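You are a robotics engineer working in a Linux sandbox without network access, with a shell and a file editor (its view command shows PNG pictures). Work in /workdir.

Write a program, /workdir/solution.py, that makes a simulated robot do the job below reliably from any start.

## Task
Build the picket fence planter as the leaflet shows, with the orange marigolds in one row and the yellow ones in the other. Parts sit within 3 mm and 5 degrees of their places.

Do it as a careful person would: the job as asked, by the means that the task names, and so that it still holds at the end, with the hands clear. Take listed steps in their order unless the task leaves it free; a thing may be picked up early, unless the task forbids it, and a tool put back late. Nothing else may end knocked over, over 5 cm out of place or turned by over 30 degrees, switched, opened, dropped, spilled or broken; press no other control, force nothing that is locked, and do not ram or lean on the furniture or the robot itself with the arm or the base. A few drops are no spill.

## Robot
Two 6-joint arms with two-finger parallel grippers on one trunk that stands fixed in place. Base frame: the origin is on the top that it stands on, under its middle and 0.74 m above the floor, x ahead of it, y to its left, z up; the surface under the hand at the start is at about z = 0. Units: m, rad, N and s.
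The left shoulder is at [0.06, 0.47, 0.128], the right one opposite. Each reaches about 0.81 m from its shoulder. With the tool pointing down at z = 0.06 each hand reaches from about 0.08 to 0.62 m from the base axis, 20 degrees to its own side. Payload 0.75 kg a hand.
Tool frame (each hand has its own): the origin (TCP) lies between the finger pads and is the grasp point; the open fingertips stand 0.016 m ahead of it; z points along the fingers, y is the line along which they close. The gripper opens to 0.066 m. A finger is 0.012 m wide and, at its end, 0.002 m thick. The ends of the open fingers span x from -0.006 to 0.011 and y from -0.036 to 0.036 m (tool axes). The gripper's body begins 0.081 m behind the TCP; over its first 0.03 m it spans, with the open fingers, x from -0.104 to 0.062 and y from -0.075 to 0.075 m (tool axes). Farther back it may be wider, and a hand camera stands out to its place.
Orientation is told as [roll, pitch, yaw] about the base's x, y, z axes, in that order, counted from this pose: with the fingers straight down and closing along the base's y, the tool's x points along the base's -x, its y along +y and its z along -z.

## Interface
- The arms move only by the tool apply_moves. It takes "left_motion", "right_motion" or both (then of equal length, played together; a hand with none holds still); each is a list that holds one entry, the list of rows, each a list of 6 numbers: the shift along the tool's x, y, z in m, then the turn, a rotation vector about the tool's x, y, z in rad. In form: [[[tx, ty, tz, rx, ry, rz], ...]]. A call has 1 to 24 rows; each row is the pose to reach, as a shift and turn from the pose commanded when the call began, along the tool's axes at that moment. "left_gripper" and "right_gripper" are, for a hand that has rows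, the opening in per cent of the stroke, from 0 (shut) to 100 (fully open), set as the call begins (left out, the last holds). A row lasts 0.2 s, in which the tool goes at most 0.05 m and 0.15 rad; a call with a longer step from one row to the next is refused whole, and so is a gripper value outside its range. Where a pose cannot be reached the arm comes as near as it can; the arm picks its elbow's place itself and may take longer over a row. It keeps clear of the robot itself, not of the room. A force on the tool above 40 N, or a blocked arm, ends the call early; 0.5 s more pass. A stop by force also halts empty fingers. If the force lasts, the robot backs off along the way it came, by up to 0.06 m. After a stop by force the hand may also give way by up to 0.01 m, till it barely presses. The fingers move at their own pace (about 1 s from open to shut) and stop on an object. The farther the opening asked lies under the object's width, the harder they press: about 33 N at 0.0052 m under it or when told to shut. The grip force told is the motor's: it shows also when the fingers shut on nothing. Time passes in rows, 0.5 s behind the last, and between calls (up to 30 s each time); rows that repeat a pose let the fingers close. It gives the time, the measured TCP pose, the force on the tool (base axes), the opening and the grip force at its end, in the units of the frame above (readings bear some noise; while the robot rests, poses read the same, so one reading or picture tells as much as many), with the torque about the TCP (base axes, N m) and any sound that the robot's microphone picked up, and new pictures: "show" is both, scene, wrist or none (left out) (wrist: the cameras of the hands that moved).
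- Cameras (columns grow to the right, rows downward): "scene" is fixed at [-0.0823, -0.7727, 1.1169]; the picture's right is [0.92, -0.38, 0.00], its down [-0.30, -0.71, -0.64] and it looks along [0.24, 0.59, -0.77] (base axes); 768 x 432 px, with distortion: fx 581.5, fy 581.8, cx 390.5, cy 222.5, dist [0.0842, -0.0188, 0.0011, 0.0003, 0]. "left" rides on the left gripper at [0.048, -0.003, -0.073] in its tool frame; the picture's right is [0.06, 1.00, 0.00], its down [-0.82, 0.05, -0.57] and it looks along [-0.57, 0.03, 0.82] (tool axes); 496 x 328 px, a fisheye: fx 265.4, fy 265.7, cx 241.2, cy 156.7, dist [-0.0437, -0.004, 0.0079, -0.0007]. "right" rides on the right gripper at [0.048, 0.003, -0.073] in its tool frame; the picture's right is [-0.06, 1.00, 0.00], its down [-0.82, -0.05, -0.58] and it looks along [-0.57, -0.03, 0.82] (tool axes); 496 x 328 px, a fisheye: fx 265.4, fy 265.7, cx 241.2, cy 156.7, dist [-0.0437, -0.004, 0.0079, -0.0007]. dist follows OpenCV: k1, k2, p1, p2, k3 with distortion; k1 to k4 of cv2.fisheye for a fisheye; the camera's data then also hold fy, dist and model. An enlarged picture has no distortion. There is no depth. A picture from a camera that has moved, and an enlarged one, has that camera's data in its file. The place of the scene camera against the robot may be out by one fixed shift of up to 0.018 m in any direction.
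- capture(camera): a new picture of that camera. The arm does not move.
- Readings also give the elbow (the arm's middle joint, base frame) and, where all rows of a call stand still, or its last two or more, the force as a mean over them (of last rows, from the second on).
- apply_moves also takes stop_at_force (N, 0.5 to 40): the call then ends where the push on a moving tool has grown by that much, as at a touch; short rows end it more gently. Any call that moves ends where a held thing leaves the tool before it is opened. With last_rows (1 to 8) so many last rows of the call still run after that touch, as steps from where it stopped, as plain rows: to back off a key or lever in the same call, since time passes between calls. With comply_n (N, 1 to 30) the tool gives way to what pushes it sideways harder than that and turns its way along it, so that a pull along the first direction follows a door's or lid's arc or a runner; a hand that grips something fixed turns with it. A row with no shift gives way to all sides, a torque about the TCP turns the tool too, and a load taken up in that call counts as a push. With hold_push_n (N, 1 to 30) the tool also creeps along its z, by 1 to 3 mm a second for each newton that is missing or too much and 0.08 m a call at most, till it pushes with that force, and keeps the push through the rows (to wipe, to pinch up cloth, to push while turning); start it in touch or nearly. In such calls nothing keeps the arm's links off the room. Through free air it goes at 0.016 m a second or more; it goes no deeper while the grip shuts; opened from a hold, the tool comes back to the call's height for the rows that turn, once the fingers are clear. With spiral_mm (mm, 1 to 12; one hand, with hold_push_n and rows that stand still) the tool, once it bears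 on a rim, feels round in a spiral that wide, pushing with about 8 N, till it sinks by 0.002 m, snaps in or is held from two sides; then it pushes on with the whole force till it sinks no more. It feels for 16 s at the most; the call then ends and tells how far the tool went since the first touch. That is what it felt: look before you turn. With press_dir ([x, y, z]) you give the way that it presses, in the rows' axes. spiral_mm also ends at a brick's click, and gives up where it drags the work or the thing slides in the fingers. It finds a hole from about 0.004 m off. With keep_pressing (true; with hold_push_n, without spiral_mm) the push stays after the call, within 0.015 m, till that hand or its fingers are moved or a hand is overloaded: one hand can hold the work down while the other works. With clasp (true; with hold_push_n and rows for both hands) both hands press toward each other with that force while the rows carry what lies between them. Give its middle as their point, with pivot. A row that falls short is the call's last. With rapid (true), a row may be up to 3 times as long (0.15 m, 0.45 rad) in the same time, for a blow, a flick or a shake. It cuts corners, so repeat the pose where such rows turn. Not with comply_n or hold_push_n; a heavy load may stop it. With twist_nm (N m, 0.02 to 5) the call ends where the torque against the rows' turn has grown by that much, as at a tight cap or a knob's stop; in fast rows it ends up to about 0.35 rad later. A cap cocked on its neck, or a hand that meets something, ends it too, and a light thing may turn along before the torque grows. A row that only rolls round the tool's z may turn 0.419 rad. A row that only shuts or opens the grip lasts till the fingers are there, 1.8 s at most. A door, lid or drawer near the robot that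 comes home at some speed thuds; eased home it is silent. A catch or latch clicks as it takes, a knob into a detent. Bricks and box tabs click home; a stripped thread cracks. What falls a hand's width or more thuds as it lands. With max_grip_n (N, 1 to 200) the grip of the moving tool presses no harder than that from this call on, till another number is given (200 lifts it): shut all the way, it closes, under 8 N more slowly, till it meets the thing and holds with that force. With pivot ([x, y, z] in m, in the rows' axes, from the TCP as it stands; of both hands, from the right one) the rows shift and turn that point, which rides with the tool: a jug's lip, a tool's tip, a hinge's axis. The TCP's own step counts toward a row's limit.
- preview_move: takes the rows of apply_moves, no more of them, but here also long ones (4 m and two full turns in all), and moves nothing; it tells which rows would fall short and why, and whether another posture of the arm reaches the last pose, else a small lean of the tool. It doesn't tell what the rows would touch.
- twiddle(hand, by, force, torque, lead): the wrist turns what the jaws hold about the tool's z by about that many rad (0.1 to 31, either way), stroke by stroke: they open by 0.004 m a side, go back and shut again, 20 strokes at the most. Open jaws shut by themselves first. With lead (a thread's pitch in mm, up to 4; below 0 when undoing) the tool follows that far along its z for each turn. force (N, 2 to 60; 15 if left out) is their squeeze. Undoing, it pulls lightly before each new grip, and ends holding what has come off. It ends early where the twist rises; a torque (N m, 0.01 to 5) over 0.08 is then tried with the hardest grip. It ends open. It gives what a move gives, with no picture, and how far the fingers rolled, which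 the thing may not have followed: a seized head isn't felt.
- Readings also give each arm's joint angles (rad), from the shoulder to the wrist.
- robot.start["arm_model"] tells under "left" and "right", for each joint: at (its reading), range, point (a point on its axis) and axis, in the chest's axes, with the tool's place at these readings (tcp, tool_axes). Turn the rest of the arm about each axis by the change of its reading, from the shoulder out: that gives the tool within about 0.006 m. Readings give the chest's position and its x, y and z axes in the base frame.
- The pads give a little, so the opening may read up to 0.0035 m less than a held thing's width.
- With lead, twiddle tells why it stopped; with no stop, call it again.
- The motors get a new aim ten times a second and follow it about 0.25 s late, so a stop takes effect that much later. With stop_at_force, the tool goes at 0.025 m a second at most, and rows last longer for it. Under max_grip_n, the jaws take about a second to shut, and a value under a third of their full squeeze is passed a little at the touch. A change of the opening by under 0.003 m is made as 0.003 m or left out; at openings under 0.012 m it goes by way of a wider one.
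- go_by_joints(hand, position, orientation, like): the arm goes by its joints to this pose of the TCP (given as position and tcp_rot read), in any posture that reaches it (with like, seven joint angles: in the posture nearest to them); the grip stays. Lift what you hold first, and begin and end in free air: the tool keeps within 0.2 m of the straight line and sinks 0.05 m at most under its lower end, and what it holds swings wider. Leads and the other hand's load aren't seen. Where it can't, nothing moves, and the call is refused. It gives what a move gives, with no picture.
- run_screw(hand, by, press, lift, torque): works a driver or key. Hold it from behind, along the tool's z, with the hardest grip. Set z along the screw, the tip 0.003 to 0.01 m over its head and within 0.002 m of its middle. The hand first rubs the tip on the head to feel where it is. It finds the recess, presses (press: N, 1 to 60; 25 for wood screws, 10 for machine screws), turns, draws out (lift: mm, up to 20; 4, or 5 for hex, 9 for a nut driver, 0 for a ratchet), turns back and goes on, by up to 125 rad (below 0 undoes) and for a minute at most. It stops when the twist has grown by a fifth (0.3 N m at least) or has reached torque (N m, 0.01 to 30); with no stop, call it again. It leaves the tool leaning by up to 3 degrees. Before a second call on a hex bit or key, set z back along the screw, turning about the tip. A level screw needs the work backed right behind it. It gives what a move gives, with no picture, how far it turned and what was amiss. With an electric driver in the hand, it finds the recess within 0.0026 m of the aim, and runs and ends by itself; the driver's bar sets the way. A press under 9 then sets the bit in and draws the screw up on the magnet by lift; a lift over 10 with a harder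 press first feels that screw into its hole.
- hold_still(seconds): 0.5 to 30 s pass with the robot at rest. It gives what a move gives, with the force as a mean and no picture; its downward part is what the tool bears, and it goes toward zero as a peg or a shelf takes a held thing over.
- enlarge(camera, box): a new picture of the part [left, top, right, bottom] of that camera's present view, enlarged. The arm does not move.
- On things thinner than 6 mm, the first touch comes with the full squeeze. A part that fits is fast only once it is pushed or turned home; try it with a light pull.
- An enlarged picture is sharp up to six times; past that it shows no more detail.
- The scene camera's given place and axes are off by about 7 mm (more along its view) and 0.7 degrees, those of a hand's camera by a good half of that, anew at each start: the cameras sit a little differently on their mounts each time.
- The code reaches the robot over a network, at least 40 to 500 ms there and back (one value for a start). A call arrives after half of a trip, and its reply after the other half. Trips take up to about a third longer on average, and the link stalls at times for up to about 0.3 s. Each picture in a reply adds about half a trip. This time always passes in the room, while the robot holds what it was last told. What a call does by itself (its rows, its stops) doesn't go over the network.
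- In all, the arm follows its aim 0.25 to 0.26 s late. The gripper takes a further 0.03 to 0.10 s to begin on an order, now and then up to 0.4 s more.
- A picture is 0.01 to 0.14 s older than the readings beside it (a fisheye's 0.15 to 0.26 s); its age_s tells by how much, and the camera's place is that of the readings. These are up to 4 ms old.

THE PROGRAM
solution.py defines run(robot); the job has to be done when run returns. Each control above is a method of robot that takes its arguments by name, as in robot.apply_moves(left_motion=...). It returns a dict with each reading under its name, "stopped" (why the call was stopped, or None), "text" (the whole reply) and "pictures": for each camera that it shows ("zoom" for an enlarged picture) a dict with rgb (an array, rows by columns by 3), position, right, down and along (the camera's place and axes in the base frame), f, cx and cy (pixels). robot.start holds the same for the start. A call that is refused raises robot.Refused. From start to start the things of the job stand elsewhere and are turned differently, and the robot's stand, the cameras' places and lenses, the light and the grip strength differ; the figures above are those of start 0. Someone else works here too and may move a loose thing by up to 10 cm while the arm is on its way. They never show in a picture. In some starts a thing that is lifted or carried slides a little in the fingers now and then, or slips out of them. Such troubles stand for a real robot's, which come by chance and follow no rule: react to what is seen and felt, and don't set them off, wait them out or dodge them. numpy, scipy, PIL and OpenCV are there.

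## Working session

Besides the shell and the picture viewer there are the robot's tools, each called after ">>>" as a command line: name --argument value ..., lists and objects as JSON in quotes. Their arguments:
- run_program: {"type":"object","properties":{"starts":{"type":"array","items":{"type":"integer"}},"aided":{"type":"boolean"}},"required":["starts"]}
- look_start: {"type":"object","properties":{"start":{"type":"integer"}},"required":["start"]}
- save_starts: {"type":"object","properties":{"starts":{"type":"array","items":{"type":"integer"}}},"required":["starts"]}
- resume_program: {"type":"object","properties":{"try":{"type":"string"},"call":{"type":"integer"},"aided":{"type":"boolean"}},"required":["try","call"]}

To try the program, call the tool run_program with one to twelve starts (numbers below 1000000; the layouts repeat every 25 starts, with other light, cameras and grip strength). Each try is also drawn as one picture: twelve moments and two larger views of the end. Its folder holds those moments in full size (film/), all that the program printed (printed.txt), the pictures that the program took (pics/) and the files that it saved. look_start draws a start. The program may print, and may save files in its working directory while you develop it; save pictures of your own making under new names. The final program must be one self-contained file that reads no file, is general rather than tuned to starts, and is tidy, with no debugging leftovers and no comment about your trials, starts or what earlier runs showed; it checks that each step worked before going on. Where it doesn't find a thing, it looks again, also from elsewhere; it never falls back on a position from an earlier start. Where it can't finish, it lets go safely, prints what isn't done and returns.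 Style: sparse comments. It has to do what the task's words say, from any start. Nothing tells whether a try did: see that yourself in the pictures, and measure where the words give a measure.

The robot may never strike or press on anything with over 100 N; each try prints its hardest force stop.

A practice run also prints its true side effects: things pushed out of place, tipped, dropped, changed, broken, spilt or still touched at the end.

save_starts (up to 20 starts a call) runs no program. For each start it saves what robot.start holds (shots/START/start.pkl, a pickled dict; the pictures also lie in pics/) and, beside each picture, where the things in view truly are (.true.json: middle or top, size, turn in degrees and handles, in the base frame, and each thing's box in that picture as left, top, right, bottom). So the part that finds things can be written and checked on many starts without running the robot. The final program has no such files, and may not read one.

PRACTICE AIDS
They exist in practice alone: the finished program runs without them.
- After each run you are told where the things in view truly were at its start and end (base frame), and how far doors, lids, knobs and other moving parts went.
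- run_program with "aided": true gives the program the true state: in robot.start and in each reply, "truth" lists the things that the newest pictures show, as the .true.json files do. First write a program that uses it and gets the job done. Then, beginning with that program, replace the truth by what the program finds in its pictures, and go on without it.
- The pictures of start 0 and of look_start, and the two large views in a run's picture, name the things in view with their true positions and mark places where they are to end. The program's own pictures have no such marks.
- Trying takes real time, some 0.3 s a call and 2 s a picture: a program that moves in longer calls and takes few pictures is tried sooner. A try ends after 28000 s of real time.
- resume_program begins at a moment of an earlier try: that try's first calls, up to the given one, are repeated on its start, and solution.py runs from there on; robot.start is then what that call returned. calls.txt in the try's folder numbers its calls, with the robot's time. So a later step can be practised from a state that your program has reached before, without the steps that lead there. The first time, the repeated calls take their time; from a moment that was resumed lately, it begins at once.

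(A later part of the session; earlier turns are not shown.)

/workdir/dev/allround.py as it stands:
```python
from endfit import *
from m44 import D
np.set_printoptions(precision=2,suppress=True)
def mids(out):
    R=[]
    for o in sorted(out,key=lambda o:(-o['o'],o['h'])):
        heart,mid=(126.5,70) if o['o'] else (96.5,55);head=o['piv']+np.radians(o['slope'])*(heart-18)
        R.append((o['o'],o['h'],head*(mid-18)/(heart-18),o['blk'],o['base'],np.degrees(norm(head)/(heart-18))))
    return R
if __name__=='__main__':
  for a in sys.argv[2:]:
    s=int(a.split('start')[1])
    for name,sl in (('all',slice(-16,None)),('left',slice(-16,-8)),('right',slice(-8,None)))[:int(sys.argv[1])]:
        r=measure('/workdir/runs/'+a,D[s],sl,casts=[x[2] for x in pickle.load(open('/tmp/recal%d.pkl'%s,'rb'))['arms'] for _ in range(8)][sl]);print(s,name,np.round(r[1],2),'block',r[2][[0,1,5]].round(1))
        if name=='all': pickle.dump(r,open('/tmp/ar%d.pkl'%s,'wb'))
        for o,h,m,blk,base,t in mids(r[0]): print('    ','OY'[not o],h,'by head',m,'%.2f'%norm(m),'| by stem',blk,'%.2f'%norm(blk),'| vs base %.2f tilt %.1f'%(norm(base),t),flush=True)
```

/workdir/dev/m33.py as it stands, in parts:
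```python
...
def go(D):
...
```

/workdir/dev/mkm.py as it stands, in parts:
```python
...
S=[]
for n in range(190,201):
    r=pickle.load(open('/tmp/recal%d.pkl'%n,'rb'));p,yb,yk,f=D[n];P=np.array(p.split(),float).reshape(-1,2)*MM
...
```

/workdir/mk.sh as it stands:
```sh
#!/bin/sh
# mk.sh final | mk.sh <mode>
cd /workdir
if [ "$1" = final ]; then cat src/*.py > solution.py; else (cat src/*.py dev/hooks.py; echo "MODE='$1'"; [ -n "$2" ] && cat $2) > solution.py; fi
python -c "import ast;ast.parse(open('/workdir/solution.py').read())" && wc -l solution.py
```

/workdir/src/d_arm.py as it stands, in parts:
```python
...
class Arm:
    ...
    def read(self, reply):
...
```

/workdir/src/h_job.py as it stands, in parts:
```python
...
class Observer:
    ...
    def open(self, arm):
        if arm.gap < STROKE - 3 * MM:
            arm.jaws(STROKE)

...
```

```bash
cd /workdir && cp solution.py old/solution_051.py && cd dev && cat > m51.py <<'EOF'
from m33 import go
D={
213:("314 -64 314 -65 356 -65 273 -65 315 -151 314 22",-90,91,"294 -5 67 331 -80 82 298 -101 67 330 -30 82 294 -55 67 332 -130 82"),
214:("406 -39 407 -39 388 -2 424 -77 484 -2 328 -77",-154,26,"413 -19 67 361 -81 82 367 -40 67 400 -61 82 458 3 67 445 -38 82"),
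215:("427 -157 427 -157 424 -199 430 -115 341 -151 514 -163",-3,-4,"442 -142 67 460 -177 82 389 -135 67 410 -173 82 493 -146 67 361 -171 82"),
216:("383 -107 383 -106 342 -112 425 -102 373 -20 394 -192",97,97,"359 -48 67 396 -69 82 366 -94 67 409 -168 82 372 -147 67 402 -119 82"),
217:("444 -43 444 -45 474 -72 414 -14 504 18 383 -105",-134,46,"477 12 67 449 -64 82 405 -62 67 411 -104 82 442 -23 67 484 -28 82"),
218:("437 -73 437 -73 433 -114 441 -31 524 -82 351 -63",173,-7,"404 -53 67 420 -88 82 499 -65 67 475 -95 82 454 -59 67 376 -83 82"),
219:("410 -88 411 -88 385 -122 435 -54 481 -138 340 -37",144,-36,"430 -122 67 389 -50 82 350 -68 67 474 -112 82 393 -94 67 429 -79 82"),
220:("283 -48 283 -48 325 -52 241 -46 290 38 277 -136",-94,-94,"268 14 67 303 -15 82 265 -83 67 300 -65 82 268 -33 67 295 -114 82"),
221:("411 -16 411 -15 410 -58 413 25 498 -19 324 -13",178,-2,"446 -32 67 477 0 82 399 -34 67 426 3 82 346 -29 67 376 3 82"),
222:("360 -13 360 -13 401 -20 319 -6 345 -98 375 72",-100,80,"334 -45 67 382 18 82 354 50 67 373 -31 82 343 4 67 366 -80 82"),
223:("441 -46 442 -47 440 -87 443 -4 354 -43 529 -49",178,-2,"503 -33 67 476 -65 82 454 -31 67 376 -63 82 407 -27 67 426 -63 82"),
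224:("331 -148 331 -149 300 -178 361 -119 391 -211 271 -85",134,-46,"342 -189 67 319 -113 82 277 -117 67 386 -180 82 312 -152 67 351 -143 82"),
}
if __name__=="__main__": go(D)
EOF
python m51.py; (timeout 500 python recal.py 051 213 214 215 216 217 218 > /tmp/a.txt 2>&1 & timeout 500 python recal.py 051 219 220 221 222 223 224 > /tmp/b.txt 2>&1; wait) ; cut -c1-130 /tmp/a.txt /tmp/b.txt; sed -i 's/from m44/from m51/; s/range(190,201)/range(213,225)/' mkm.py allround.py; python mkm.py && cd .. && cat src/*.py dev/x9.py > solution.py
```

```text
213 block/panels max 0.9 rows ok True orange [3.  3.2 2.9] yellow [3.3 1.7 3.6] [[-2.5, 2.2], [-2.8, 1.4], [-2.5, 2.6]]
214 block/panels max 1.1 rows ok True orange [3.1 3.2 3.2] yellow [2.8 1.6 2.8] [[3.1, -0.1], [-3.1, 0.8], [-2.6, 1.9]]
215 block/panels max 0.8 rows ok True orange [3.4 3.6 2.7] yellow [2.1 2.8 3.5] [[-3.4, -0.4], [-3.5, 0.4], [2.6, -2.3]]
216 block/panels max 1.0 rows ok True orange [2.1 2.  2.5] yellow [1.8 2.6 2.1] []
217 block/panels max 1.8 rows ok True orange [2.3 2.9 2.5] yellow [2.1 2.6 2. ] []
218 block/panels max 1.1 rows ok True orange [2.7 2.7 3. ] yellow [2.9 3.1 3.2] [[-1.9, -2.5], [2.7, -1.8], [3.0, 0.2]]
219 block/panels max 0.8 rows ok True orange [2.4 2.9 3. ] yellow [2.2 2.5 2.7] []
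220 block/panels max 0.8 rows ok True orange [2.9 3.1 2.4] yellow [2.5 2.5 2.1] [[3.0, 0.6]]
221 block/panels max 1.2 rows ok True orange [2.8 2.2 1.9] yellow [2.8 2.  2.6] []
222 block/panels max 0.7 rows ok True orange [3.4 3.4 2.4] yellow [2.9 1.6 2.5] [[-3.1, 1.2], [-3.0, 1.6]]
223 block/panels max 1.3 rows ok True orange [2.7 2.8 2.8] yellow [2.4 1.6 2.3] []
224 block/panels max 0.9 rows ok True orange [3.7 1.9 2.9] yellow [2.5 2.3 2.4] [[3.5, -1.3]]
2.7859407899460598 0.4536641898808927
213 ['848', '1358.4'] st0 le1 pl0 lo1 fl0 fl1 lo1 lo1 sh1 sh0 or2 or4 or1 ye2 ye2 ye5 worst [np.float64(1.4), np.float64(1.2)]
214 ['985', '2101.7'] st0 pl0 lo0 sh1 fl0 fl0 lo1 lo1 sh0 sh1 or1 or2 or2 ye2 ye2 ye2 worst [np.float64(1.3), np.float64(1.6)]
TROUBLE the two cameras do not agree on where the base and the stem block are
TROUBLE the base or the stem block is not found
stem block NONE; orange marigold NONE; orange marigold NONE; orange marigold NONE; yellow marigold NONE; yellow marigold NONE; yel
216 ['963', '1530.1'] st1 pl1 lo1 sh1 fl1 fl1 lo1 lo0 sh0 sh0 or2 or1 or3 ye3 ye3 ye2 worst [np.float64(1.1), np.float64(1.0)]
217 ['956', '1957.0'] st0 pl1 lo1 sh1 fl0 fl0 lo1 lo0 sh1 sh1 or3 or1 or2 ye1 ye2 ye0 worst [np.float64(0.8), np.float64(1.2)]
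218 ['1081', '1838.9'] st0 pl1 lo1 sh0 fl1 fl1 lo1 lo1 sh1 sh0 or4 or3 or1 ye1 ye2 ye0 worst [np.float64(1.1), np.float64(0.7)]
219 ['925', '1807.0'] st0 pl0 lo1 sh0 fl0 fl0 lo1 lo1 sh1 sh0 or2 or2 or3 ye1 ye3 ye3 worst [np.float64(1.7), np.float64(0.9)]
220 ['847', '1355.8'] st0 pl1 lo1 sh0 fl1 fl1 lo0 lo0 sh0 sh0 or2 or3 or3 ye2 ye2 ye3 worst [np.float64(0.8), np.float64(1.7)]
221 ['925', '1557.0'] st1 pl1 lo1 sh1 fl1 fl0 lo0 lo0 sh1 sh1 or1 or3 or2 ye2 ye2 ye1 worst [np.float64(1.5), np.float64(1.0)]
222 ['894', '1508.8'] st0 pl1 lo0 sh0 fl0 fl1 lo1 lo0 sh0 sh0 or2 or3 or1 ye2 ye2 ye3 worst [np.float64(0.8), np.float64(1.4)]
223 ['906', '1811.5'] st1 pl1 lo0 sh1 fl0 fl0 lo0 lo0 sh0 sh1 or1 or2 or3 ye1 ye2 ye1 worst [np.float64(0.9), np.float64(1.1)]
224 ['899', '1454.0'] st1 le2 pl1 lo1 fl1 fl0 lo1 lo1 sh1 sh1 or1 or4 or5 ye2 ye4 ye2 worst [np.float64(0.9), np.float64(0.6)]
```

View /workdir/runs/051_start215/film.png

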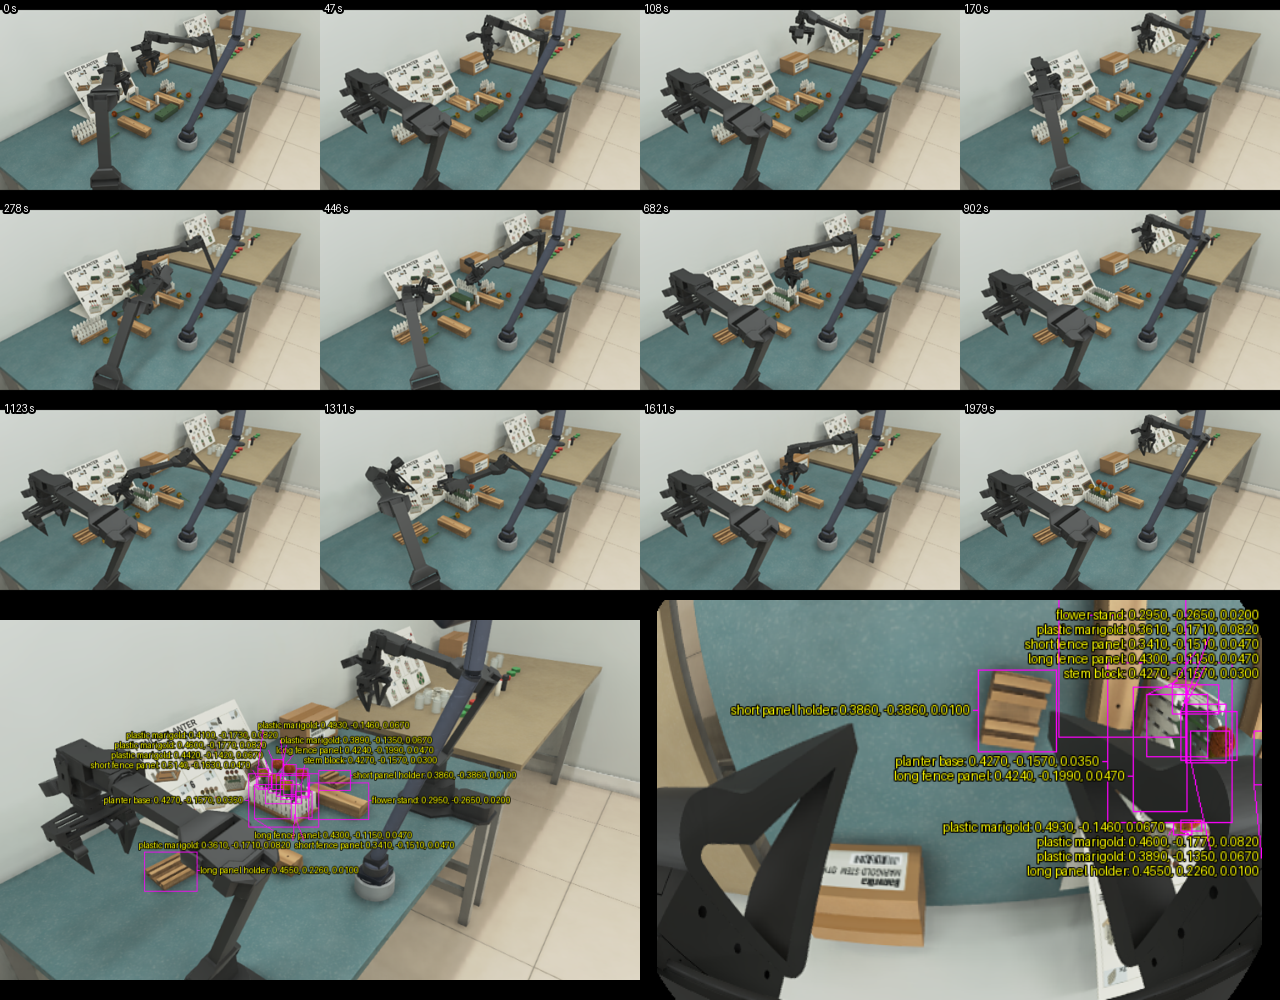

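```bash
cd /workdir && ls && cat mk.sh && wc -l solution.py old/solution_051.py && cat dev/x9.py | cut -c1-200 | head -120 && ls runs | tail -20
```

```text
dev
lg.sh
mk.sh
old
pics
runs
shots
solution.py
src
start0
#!/bin/sh
# mk.sh final | mk.sh <mode>
cd /workdir
if [ "$1" = final ]; then cat src/*.py > solution.py; else (cat src/*.py dev/hooks.py; echo "MODE='$1'"; [ -n "$2" ] && cat $2) > solution.py; fi
python -c "import ast;ast.parse(open('/workdir/solution.py').read())" && wc -l solution.py
  2102 solution.py
  2081 old/solution_051.py
  4183 total

import base64, pickle
_BLOB="gASVna4AAAAAAABdlCh9lCiMAW6US9WMAXSUR0CVOZmZmZmajARhcm1zlF2UKIwWbnVtcHkuX2NvcmUubXVsdGlhcnJheZSMDF9yZWNvbnN0cnVjdJSTlIwFbnVtcHmUjAduZGFycmF5lJOUSwCFlEMBYpSHlFKUKEsBSxKFlGgJjAVkdHlwZZSTlIwCZjiUi
def run(robot):
    S=min(pickle.loads(base64.b64decode(_BLOB)),key=lambda r:abs(r['t']-robot.start['t']));assert abs(S['t']-robot.start['t'])<1.5,robot.start['t']
    robot.start['pictures']={c:robot.capture(camera=c)['pictures'][c] for c in ('left','right')}
    b=Builder(robot);sc=b.scene
    Scene.adjust=lambda *a:None
    for a,(e,eye,cast) in zip(sc.arms,S['arms']): a.eye,a.cast=eye,cast;a.calibrate(e)
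    for t,T in zip(sc.things,S['things']):
        if T is not None: t.put(T)
    for t,s in zip([sc.block,*sc.panels],[s for k,ss in b.steps for s in ss]): t.put(sc.base.pose@s.local,sc.base)
    for t,h in zip(sc.flowers,S['holes']): t.put(sc.block.pose@b.planting.seats[h].local,sc.block)
    for a in sc.arms: a.command=a.reading;a.realign()
    looks=[];groups=[np.vstack([f.features() for f in sc.flowers[:3]]),sc.base.points(20*MM)]
    for a in sc.arms:
        for k in range(8):
            try: looks.append(b.view(a,groups,[*sc.flowers[:3],sc.base],looks,0.25))
            except Trouble as t: print(t)
        b.park(a)
    print('start',S['n'],len(looks),'views')
049_start205
049_start206
049_start207
049_start208
049_start209
049_start210
049_start211
049_start212
051_start213
051_start214
051_start215
051_start216
051_start217
051_start218
051_start219
051_start220
051_start221
051_start222
051_start223
051_start224
```

```bash
cd /workdir/dev && cat recal.py && cat mkm.py && cat allround.py
```

```text
"""Replays a try's calibration from its pictures."""
from st import *
class Saved:
    def __init__(s,n): s.start=pickle.load(open('/workdir/shots/%d/start.pkl'%n,'rb'))
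def recal(run,n):
    d='/workdir/runs/%s_start%d'%(run,n);b=Builder(Saved(n));sc=b.scene
    F=[f for f in sorted(glob.glob(d+'/pics/*.png'),key=lambda f:int(os.path.basename(f).split('_')[0])) if '/000_' not in f]
    home={a:a.solve(pose((.3,a.side*.47,.28),DOWN)) for a in sc.arms}
    def picture(a,points=None):
        v=View(loadpic(F.pop(0)),a.cast);a.q=a.chain.inverse(v.told@inv(a.told_mount));return v
    Arm.picture=picture
    Observer.park=lambda s,a:setattr(a,'q',home[a])
    Observer.reach=lambda s,a,q,e=0:True
    Observer.view=lambda s,a,*x,**k:sc.look(a)
    def overview(s,a,stray):
        o=[]
        while a.name in F[0]: o.append(sc.look(a))
        a.q=home[a];return o
    Observer.overview=overview
    for _ in range(2):
        try: b.calibrate();break
        except Trouble as t: print('TROUBLE',t)
    return b,F,d
if __name__=='__main__':
    run=sys.argv[1]
    for n in map(int,sys.argv[2:]):
        b,F,d=recal(run,n);sc=b.scene;last=open(d+'/calls.txt').read().split('\n')[-2].split()
        print(n,last[:2],check(sc,truth(n%25)),'worst',[np.abs(a.errors/Arm.SPREAD).max().round(1) for a in sc.arms],flush=True)
        pickle.dump(dict(n=n,t=float(last[1]),arms=[(a.errors,a.eye,a.cast) for a in sc.arms],things=[t.pose if t.known else None for t in sc.things]),open('/tmp/recal%d.pkl'%n,'wb'))
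"""Builds a look-only program that photographs a finished planter from all round."""
from st import *
import base64
from m51 import D
S=[]
for n in range(213,225):
    r=pickle.load(open('/tmp/recal%d.pkl'%n,'rb'));p,yb,yk,f=D[n];P=np.array(p.split(),float).reshape(-1,2)*MM
    t0=next(u for u in truth(n%25) if u['name']=='planter base')['centre']
    B=shifted(r['things'][2],np.r_[P[0]-t0[:2],0]);B=nearest(B,HALF_TURNS,flat(0,0,yk*DEG));r['things'][2]=B
    F=place(inv(flat(*P[0],yk*DEG)),np.array(f.split(),float).reshape(-1,3)*MM)
    r['holes']=[min(range(6),key=lambda i:norm((HOLES[i]-c)[:2])) for c in sorted(F,key=lambda c:-c[2])];S.append(r)
open('/workdir/dev/x9.py','w').write('''
import base64, pickle
_BLOB="%s"
def run(robot):
    S=min(pickle.loads(base64.b64decode(_BLOB)),key=lambda r:abs(r['t']-robot.start['t']));assert abs(S['t']-robot.start['t'])<1.5,robot.start['t']
    robot.start['pictures']={c:robot.capture(camera=c)['pictures'][c] for c in ('left','right')}
    b=Builder(robot);sc=b.scene
    Scene.adjust=lambda *a:None
    for a,(e,eye,cast) in zip(sc.arms,S['arms']): a.eye,a.cast=eye,cast;a.calibrate(e)
    for t,T in zip(sc.things,S['things']):
        if T is not None: t.put(T)
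    for t,s in zip([sc.block,*sc.panels],[s for k,ss in b.steps for s in ss]): t.put(sc.base.pose@s.local,sc.base)
    for t,h in zip(sc.flowers,S['holes']): t.put(sc.block.pose@b.planting.seats[h].local,sc.block)
    for a in sc.arms: a.command=a.reading;a.realign()
    looks=[];groups=[np.vstack([f.features() for f in sc.flowers[:3]]),sc.base.points(20*MM)]
    for a in sc.arms:
        for k in range(8):
            try: looks.append(b.view(a,groups,[*sc.flowers[:3],sc.base],looks,0.25))
            except Trouble as t: print(t)
        b.park(a)
    print('start',S['n'],len(looks),'views')
'''%base64.b64encode(pickle.dumps(S)).decode())
from endfit import *
from m51 import D
np.set_printoptions(precision=2,suppress=True)
def mids(out):
    R=[]
    for o in sorted(out,key=lambda o:(-o['o'],o['h'])):
        heart,mid=(126.5,70) if o['o'] else (96.5,55);head=o['piv']+np.radians(o['slope'])*(heart-18)
        R.append((o['o'],o['h'],head*(mid-18)/(heart-18),o['blk'],o['base'],np.degrees(norm(head)/(heart-18))))
    return R
if __name__=='__main__':
  for a in sys.argv[2:]:
    s=int(a.split('start')[1])
    for name,sl in (('all',slice(-16,None)),('left',slice(-16,-8)),('right',slice(-8,None)))[:int(sys.argv[1])]:
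        r=measure('/workdir/runs/'+a,D[s],sl,casts=[x[2] for x in pickle.load(open('/tmp/recal%d.pkl'%s,'rb'))['arms'] for _ in range(8)][sl]);print(s,name,np.round(r[1],2),'block',r[2][[0,1,5]].round(1))
        if name=='all': pickle.dump(r,open('/tmp/ar%d.pkl'%s,'wb'))
        for o,h,m,blk,base,t in mids(r[0]): print('    ','OY'[not o],h,'by head',m,'%.2f'%norm(m),'| by stem',blk,'%.2f'%norm(blk),'| vs base %.2f tilt %.1f'%(norm(base),t),flush=True)
```

```bash
cd /workdir && ls runs/051_start215/pics | grep png | sort -n | head -70 | tr '\n' ' '; echo; cat runs/051_start215/printed.txt; grep -n "def calibrate" -A62 src/*.py | sed -n 1,170p | cut -d: -f2- | cut -c1-170; cat dev/endfit.py
```

```text
000_left.png 000_right.png 000_scene.png 004_zoom.png 005_zoom.png 007_left.png 009_left.png 012_left.png 014_left.png 017_left.png 019_left.png 021_left.png 024_left.png 026_left.png 029_left.png 032_right.png 035_right.png 037_right.png 040_right.png 042_right.png 045_right.png 047_right.png 049_right.png 052_right.png 054_right.png 059_zoom.png 060_zoom.png 062_left.png 065_left.png 067_left.png 070_left.png 072_left.png 075_left.png 077_left.png 079_left.png 082_left.png 084_left.png 088_right.png 090_right.png 093_right.png 095_right.png 097_right.png 100_right.png 102_right.png 104_right.png 107_right.png 109_right.png 113_zoom.png 115_zoom.png 118_zoom.png 120_zoom.png 123_zoom.png 125_zoom.png 129_zoom.png 131_zoom.png 135_zoom.png 138_zoom.png 140_zoom.png 142_zoom.png 145_zoom.png 147_zoom.png 149_zoom.png 153_zoom.png 157_zoom.png 159_zoom.png 161_zoom.png 183_zoom.png 186_zoom.png 196_zoom.png 216_zoom.png 
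Setback: the base or the stem block is not found
Setback: the short panel does not go in
Setback: the yellow marigold is not seen in the hand
Setback: the yellow marigold is not seen in the hand
41:    def calibrate(self, errors):
12]
6]) @ pose(-self.chain.shoulder)
])
src/d_arm.py-45-        self.to_tool = self.mount @ inv(self.eye)
src/d_arm.py-46-        self.undo = inv(self.stand), inv(self.to_tool)
src/d_arm.py-47-

src/d_arm.py-49-        return self.stand @ self.chain.forward(q + self.offsets) @ self.to_tool
src/d_arm.py-50-
src/d_arm.py-51-    @property

src/d_arm.py-53-        return self.tool(self.q)
src/d_arm.py-54-

src/d_arm.py-56-        """Poses of the foot, the upper arm, the forearm and the tool."""
src/d_arm.py-57-        elbow, wrist, flange = self.chain.links(q + self.offsets)
src/d_arm.py-58-        shoulder, across = self.chain.shoulder, heading(q[0] + PI / 2)
2], 0), pose(shoulder, frame(elbow - shoulder, across)),
src/d_arm.py-60-                 pose(elbow, frame(wrist - elbow, across)), flange @ self.to_tool]
src/d_arm.py-61-        return [self.stand @ limb for limb in limbs]
src/d_arm.py-62-

src/d_arm.py-64-        return list(zip((ARM_FOOT, UPPER_ARM, FOREARM, hand_shape(round(self.gap / MM))), self.limbs(self.q)))
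src/d_arm.py-65-

src/d_arm.py-67-        """How far a posture is from the joint limits and from the singular ones."""
src/d_arm.py-68-        low, high = self.chain.limits.T
src/d_arm.py-69-        return min((q - low).min(), (high - q).min(), q[2] - self.chain.crook - 0.3, q[4] - 0.22,
src/d_arm.py-70-                   5 * (self.chain.overhang(q) - 0.08))
src/d_arm.py-71-

src/d_arm.py-73-        q = self.chain.inverse(self.undo[0] @ T @ self.undo[1]) - self.offsets
src/d_arm.py-74-        return q if self.ease(q) > ease else None
src/d_arm.py-75-

src/d_arm.py-77-        poses = [self.chain.forward(q) for q in postures]

first + 24]
src/d_arm.py-80-            rows = [untwist(inv(self.command) @ T).tolist() for T in batch]
 [rows]}, **options)
src/d_arm.py-82-            self.command = batch[-1]

src/d_arm.py-84-                self.command, self.adrift = self.reading, True
 {reply['stopped'] or 'out of reach'}")
src/d_arm.py-86-

src/d_arm.py-88-        postures = [self.chain.inverse(self.command)]

src/d_arm.py-90-            count, longest = 1, 1

src/d_arm.py-92-                count = int(np.ceil(count * longest))
src/d_arm.py-93-                line = np.linspace(postures[-1], corner, count + 1)
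src/d_arm.py-94-                poses = [self.chain.forward(q) for q in line]
])])
, :3], axis=1).max() / 0.045, norm(steps[:, 3:], axis=1).max() / 0.14,
src/d_arm.py-97-                              np.abs(line[1] - line[0]).max() / 0.2) / pace
])
] + postures[-1:] * rest)
src/d_arm.py-100-

src/d_arm.py-102-        """Follows a route; a rising shoulder lags, so it is given a lead."""
src/d_arm.py-103-        aims = [self.q + self.trim] + [q + self.TRIM for q in route]
--
94:    def calibrate(self):
src/h_job.py-95-        scene, looks = self.scene, []

src/h_job.py-97-            arm.calibrate(np.zeros(18))

src/h_job.py-99-            self.park(arm)
src/h_job.py-100-        stray, scene.marks = scene.leaflet.known, []
src/h_job.py-101-        scene.block.forget()

src/h_job.py-103-            self.find_fingers(arm)


src/h_job.py-106-                scene.spot_block(look)
src/h_job.py-107-                looks.append(look)
src/h_job.py-108-        self.take_stock(looks)

src/h_job.py-110-            raise Trouble("the base or the stem block is not found")


src/h_job.py-113-                earlier = []

src/h_job.py-115-                    earlier.append(self.view(arm, [thing.points(25 * MM)], [thing], earlier))

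src/h_job.py-117-                        self.landmark(earlier[-1], thing, slack)
src/h_job.py-118-            self.park(arm)
src/h_job.py-119-        agreed = [(mark.arm, mark.spot) for mark, trust in zip(scene.marks, scene.adjust()) if trust > 0.2]

src/h_job.py-121-            raise Trouble("the two cameras do not agree on where the base and the stem block are")
src/h_job.py-122-        self.take_stock(looks)
src/h_job.py-123-        self.calibrated = True
src/h_job.py-124-

src/h_job.py-126-        scene = self.scene

src/h_job.py-128-            survey.find(thing)

src/h_job.py-130-            Survey(scene, survey.looks, scene.white_things()).find_fallen(thing)
src/h_job.py-131-

src/h_job.py-133-        scene = self.scene
src/h_job.py-134-        survey = Survey(scene, looks)
src/h_job.py-135-        loose = [t for t in scene.things if not isinstance(t.parent, (Thing, Arm))]

src/h_job.py-137-            thing.forget()


src/h_job.py-140-                self.find(thing, survey)

src/h_job.py-142-                thing.put(thing.last)

src/h_job.py-144-            survey.find_flowers(kind, 0.15)
src/h_job.py-145-

 around where it was, and then all over the table."""
src/h_job.py-148-        scene = self.scene
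src/h_job.py-149-        free = [arm for arm in scene.arms if not arm.load]


src/h_job.py-152-                middle = place(thing.last, thing.kind.hull.middle) * (1, 1, 0)
src/h_job.py-153-                area, looks = middle + 0.1 * circle(12) + 0.03 * EZ, []
 norm(a.chain.shoulder - middle))
src/h_job.py-155-                self.park(scene.other(arm))

"""Measures the finished planter from the last pictures of a try."""
from lib import *
SEATS=[(LONG,flat(0,y*MM,0,PLATE)) for y in (42,-42)]+[(SHORT,flat(x*MM,0,PI/2,PLATE)) for x in (87,-87)]
WHOLE=Shape([s/MM for s in BASE.shape.solids]+[place(T,s)/MM for k,T in SEATS for s in k.shape.solids])
EYE=pose((.0454,0,-.073),rot(rotvec(np.column_stack([(0,1,0),(-.82,0,-.572),(-.572,0,.82)]))))
def measure(d,row,n=slice(-4,None),show=None,casts=None):
    p,yb,yk,f=row;P=np.array(p.split(),float).reshape(-1,2)*MM;F=np.array(f.split(),float).reshape(-1,3)*MM
    B=flat(*P[[0,2,3,4,5]].mean(0),yk*DEG);K=pose(PLATE*EZ);fl=[]
    for c in place(inv(B),F):
        k=ORANGE if c[2]>.075 else YELLOW;h=min(range(6),key=lambda i:norm((HOLES[i]-c)[:2]))
        piv=HOLES[h]*(1,1,0)+(PLATE+.018)*EZ;ax=unit(c-piv);fl.append([k,h,pose(piv-.018*ax,swing(EZ,ax))])
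    casts=casts or [View(loadpic(d+'/pics/000_left.png')).table_colour()]*99
    files=sorted(glob.glob(d+'/pics/*_zoom.png'),key=lambda f:int(os.path.basename(f).split('_')[0]))[n]
    def sight(v,cam,skip):
        bl=[(fingers_shape(66),cam@inv(EYE),4*MM)]+[(k.hull,T,.8*MM) for i,(k,h,T) in enumerate(fl) if i not in skip]
        if 'p' not in skip: bl+=[(k.hull,T,.8*MM) for k,T in SEATS]
        if 'b' not in skip: bl+=[(BASE.hull,pose(),.8*MM)]
        if 'k' not in skip: bl+=[(BLOCK.hull,K,.8*MM)]
        return Sight(v,cam,bl)
    V=[];sh=[]
    for fn,cast in zip(files,casts):
        v=View(loadpic(fn),cast);c0=inv(B)@v.told;best=None
        for t in range(40):
            cam=c0@twist(rng.normal(size=6)*vec(.004,.004,.004,.035,.035,.03)*(t>0))
            for sp,re in((vec(.003,.003,.005,.025,.025,.025),16*MM),(vec(.002,.002,.002,.008,.008,.008),5*MM)):
                g=fit_edges([sight(v,cam,['p','b'])],WHOLE,pose(),sp,re,cam);cam=inv(g.pose)@cam
            for _ in range(3):
                g=fit_edges([sight(v,cam,['b'])],BASE.shape,pose(),(3*MM,.02),0);cam=inv(g.pose)@cam
            if best is None or g.share>best[0]: best=(g.share,cam)
            if best[0]>.62 and t>0 or best[0]>.5 and t>8: break
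        sh.append(best[0])
        if best[0]>.45: V.append((v,best[1]))
    for _ in range(3):
        g=fit_edges([sight(v,c,['k']) for v,c in V],BLOCK.shape,K,vec(MM,MM,.1*MM,.001,.001,.01),0);K=g.pose
    out=[]
    for it in range(3):
        out=[]
        for i,(k,h,T) in enumerate(fl):
            q=fit_edges([sight(v,c,[i]) for v,c in V],k.shape,T,vec(.7*MM,.7*MM,MM,.02,.02,1e-4),0 if it else 4*MM,pose(.018*EZ));fl[i][2]=q.pose
            mid=place(q.pose,(k.shape.heart+.0135)/2*EZ)
            out.append(dict(o=k is ORANGE,h=h,blk=(place(inv(K),mid)-HOLES[h])[:2]/MM,base=(mid-HOLES[h])[:2]/MM,slope=q.pose[:2,2]/DEG,
                            piv=(place(inv(K)@q.pose,.018*EZ)-HOLES[h])[:2]/MM,truth=(place(inv(B),F[i])-HOLES[h])[:2]/MM,share=q.share))
    if show: mont([draw(sight(v,c,[*range(6),'b','k']),[(k.shape,T) for k,h,T in fl]+[(BASE.shape,pose()),(BLOCK.shape,K)],r=8) for v,c in V],2,show,1.3)
    return out,sh,untwist(K)*1000,g.share
if __name__=='__main__':
    D=__import__('m'+str(int(sys.argv[1]))).D
    for s in map(int,sys.argv[2:]):
        d='/workdir/runs/%s_start%d'%(sys.argv[1],s);r=measure(d,D[s],slice(-8,None),show='/tmp/ef%d.png'%s);pickle.dump(r,open('/tmp/ef%d.pkl'%s,'wb'))
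        print(s,'base shares',np.round(r[1],2),'block',r[2][[0,1,5]].round(1),'%.2f'%r[3])
        for o in sorted(r[0],key=lambda o:-o['o']):
            print('   ','OY'[not o['o']],o['h'],'vs block',o['blk'].round(1),'%.2f'%norm(o['blk']),' vs base %.2f'%norm(o['base']),' tilt',o['slope'].round(1),'%.1f'%norm(o['slope']),' pivot',o['piv'].round(1),' minus truth',(o['base']-o['truth']).round(1),'%.2f'%o['share'],flush=True)
```

>>> resume_program --try "051_start213" --call 848

```text
start 213: the program ran to its end; ended at 1440 s after 42 calls; force stops 0; side effects: none; picture: runs/053_start213/film.png
truly, at the start (base frame, m): planter base middle [0.313, -0.066, 0.035], turned -90.0 degrees; stem block middle [0.191, -0.032, 0.018], turned -101.0 degrees; long fence panel middle [0.28, 0.258, 0.043], turned -90.0 degrees; long fence panel middle [0.336, 0.259, 0.043], turned -90.0 degrees; short fence panel middle [0.212, -0.307, 0.043], turned -107.0 degrees; short fence panel middle [0.265, -0.324, 0.043], turned -107.0 degrees; plastic marigold middle [0.435, 0.152, 0.011], turned -140.0 degrees; plastic marigold middle [0.172, 0.326, 0.011], turned 7.0 degrees; plastic marigold middle [0.033, 0.11, 0.011], turned 83.0 degrees; plastic marigold middle [0.171, -0.159, 0.01], turned -51.0 degrees; plastic marigold middle [0.098, -0.092, 0.011], turned 172.0 degrees; plastic marigold middle [0.407, -0.087, 0.018], turned 109.0 degrees; long panel holder middle [0.308, 0.258, 0.01], turned -90.0 degrees; flower stand middle [0.245, -0.215, 0.02], turned 0.0 degrees; flower stand middle [0.245, 0.115, 0.02], turned 0.0 degrees; leaflet middle [0.599, -0.05, 0.133], turned -90.0 degrees
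truly, at the end (base frame, m): planter base middle [0.314, -0.064, 0.035], turned -90.0 degrees; stem block middle [0.314, -0.065, 0.03], turned 91.0 degrees; long fence panel middle [0.356, -0.065, 0.047], turned 90.0 degrees; long fence panel middle [0.273, -0.065, 0.047], turned -90.0 degrees; short fence panel middle [0.315, -0.151, 0.047], turned -180.0 degrees; short fence panel middle [0.314, 0.022, 0.047], turned 1.0 degrees; plastic marigold middle [0.294, -0.005, 0.067], turned -43.0 degrees; plastic marigold middle [0.331, -0.08, 0.082], turned 75.0 degrees; plastic marigold middle [0.298, -0.101, 0.067], turned 31.0 degrees; plastic marigold middle [0.33, -0.03, 0.082], turned 56.0 degrees; plastic marigold middle [0.294, -0.055, 0.067], turned 93.0 degrees; plastic marigold middle [0.332, -0.13, 0.082], turned 94.0 degrees; short panel holder middle [0.24, -0.316, 0.01], turned -107.0 degrees; long panel holder middle [0.309, 0.258, 0.01], turned -89.0 degrees; flower stand middle [0.245, -0.215, 0.02], turned 0.0 degrees; stock carton middle [0.62, -0.57, 0.055], turned -93.0 degrees
start 213 16 views
```

```bash
cd /workdir/dev && python - <<'E'
s=open('recal.py').read()
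s=s.replace("    home={","    if n==215: del F[:22]\n    home={")
open('recal.py','w').write(s)
E
(nohup python allround.py 1 053_start213 > /tmp/m213.txt 2>&1 &) ; timeout 560 python recal.py 051 215; nproc
```

```text
TROUBLE the base or the stem block is not found
TROUBLE the base or the stem block is not found
stem block NONE; orange marigold NONE; orange marigold NONE; orange marigold NONE; yellow marigold NONE; yellow marigold NONE; yellow marigold NONE; 215 ['1247', '1978.9'] pl1 lo1 sh1 fl2 fl10 lo0 lo1 sh1 sh0 worst [np.float64(0.0), np.float64(0.0)]
2
```

```bash
cd /workdir/dev && sed -i 's/del F\[:22\]/del F[22:44]/' recal.py && timeout 560 python recal.py 051 215; cat /tmp/m213.txt; cd ..; grep -n "def spot_block" -A40 src/*.py | cut -d- -f3- | cut -c1-170
```

```text
TROUBLE the base or the stem block is not found
TROUBLE the base or the stem block is not found
stem block NONE; planter base NONE; short panel holder NONE; short fence panel NONE; short fence panel NONE; orange marigold NONE; orange marigold NONE; orange marigold NONE; yellow marigold NONE; yellow marigold NONE; yellow marigold NONE; 215 ['1247', '1978.9'] lo1 fl7 fl5 lo2 lo1 worst [np.float64(0.0), np.float64(0.0)]
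213 all [0.71 0.74 0.69 0.72 0.72 0.74 0.77 0.68 0.71 0.67 0.69 0.7  0.72 0.66 0.72 0.7 ] block [-0.9  0.8  5.2]
     O 3 by head [-2.56 -0.49] 2.61 | by stem [-2.2  -0.36] 2.23 | vs base 2.95 tilt 2.9
     O 4 by head [-2.81  0.3 ] 2.82 | by stem [-2.73  0.59] 2.79 | vs base 3.74 tilt 3.1
     O 5 by head [-2.52  0.51] 2.58 | by stem [-2.46  1.  ] 2.65 | vs base 3.80 tilt 2.8
     Y 0 by head [-1.92  1.75] 2.60 | by stem [-1.81  1.67] 2.46 | vs base 3.95 tilt 4.0
     Y 1 by head [-1.78  1.96] 2.65 | by stem [-1.74  1.7 ] 2.43 | vs base 3.74 tilt 4.1
     Y 2 by head [ 1.98 -1.81] 2.69 | by stem [ 1.89 -1.76] 2.58 | vs base 1.45 tilt 4.2
src/e_scene.py:148:    def spot_block(self, look):
        """Finds the block by its colour in one picture, which needs no calibration."""
        sight, fits = self.sight(look, self.things), []
        eye = sight.camera[:3, 3]
        for blob in look.view.blobs("green", 1 + 2 * int(look.view.f / 70)):
            rays = look.view.rays(blob) @ sight.camera[:3, :3].T
            if rays[:, 2].max() > -0.35 or not look.view.inside(blob).all():
                continue
            outline = eye + rays * (BLOCK_TOP / 2 - eye[2]) / rays[:, 2:]
            (x, y), sides, angle = cv2.minAreaRect((outline[:, :2] / MM).astype(np.float32))
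            if 120 < max(sides) < 230 and 45 < min(sides) < 125:
                guess = flat(x * MM, y * MM, (angle + 90 * (sides[1] > sides[0])) * DEG)
                if self.block.known:
                    guess = nearest(guess, HALF_TURNS, self.block.pose)
                fit = fit_edges([sight], BLOCK.shape, guess, vec(6 * MM, 6 * MM, 12 * MM, 0.06, 0.06, 0.08), 20 * MM)
                fits.append(fit_edges([sight], BLOCK.shape, fit.pose, (8 * MM, 0.05)))
        fit = max(fits, key=lambda f: f.share * f.count, default=None)
        if fit is None or fit.share < 0.6 or fit.count < 160:
            return False
        doubt = ARM_DOUBT[min(2, sum(mark.arm is look.arm for mark in self.marks))]
        if not self.block.known or self.block.strayed(fit.pose) > doubt:
            self.block.put(level(fit.pose))
        self.mark(look, self.block, fit)
        self.adjust(3)
        return True


def nearest(T, turns, goal):
    return min((T @ turn for turn in turns), key=lambda option: norm(option[:3, :3] - goal[:3, :3]))


class Survey:
    """Finds things in a set of overview pictures."""

    def __init__(self, scene, looks, ignored=()):
        self.scene, self.looks, self.plans = scene, looks, {}
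        self.sights = [scene.sight(look, scene.things) for look in looks]
        self.clear = [self.clear_pixels(sight._replace(blockers=[*sight.blockers, *ignored])) for sight in self.sights]

    @staticmethod
    def clear_pixels(sight):
```

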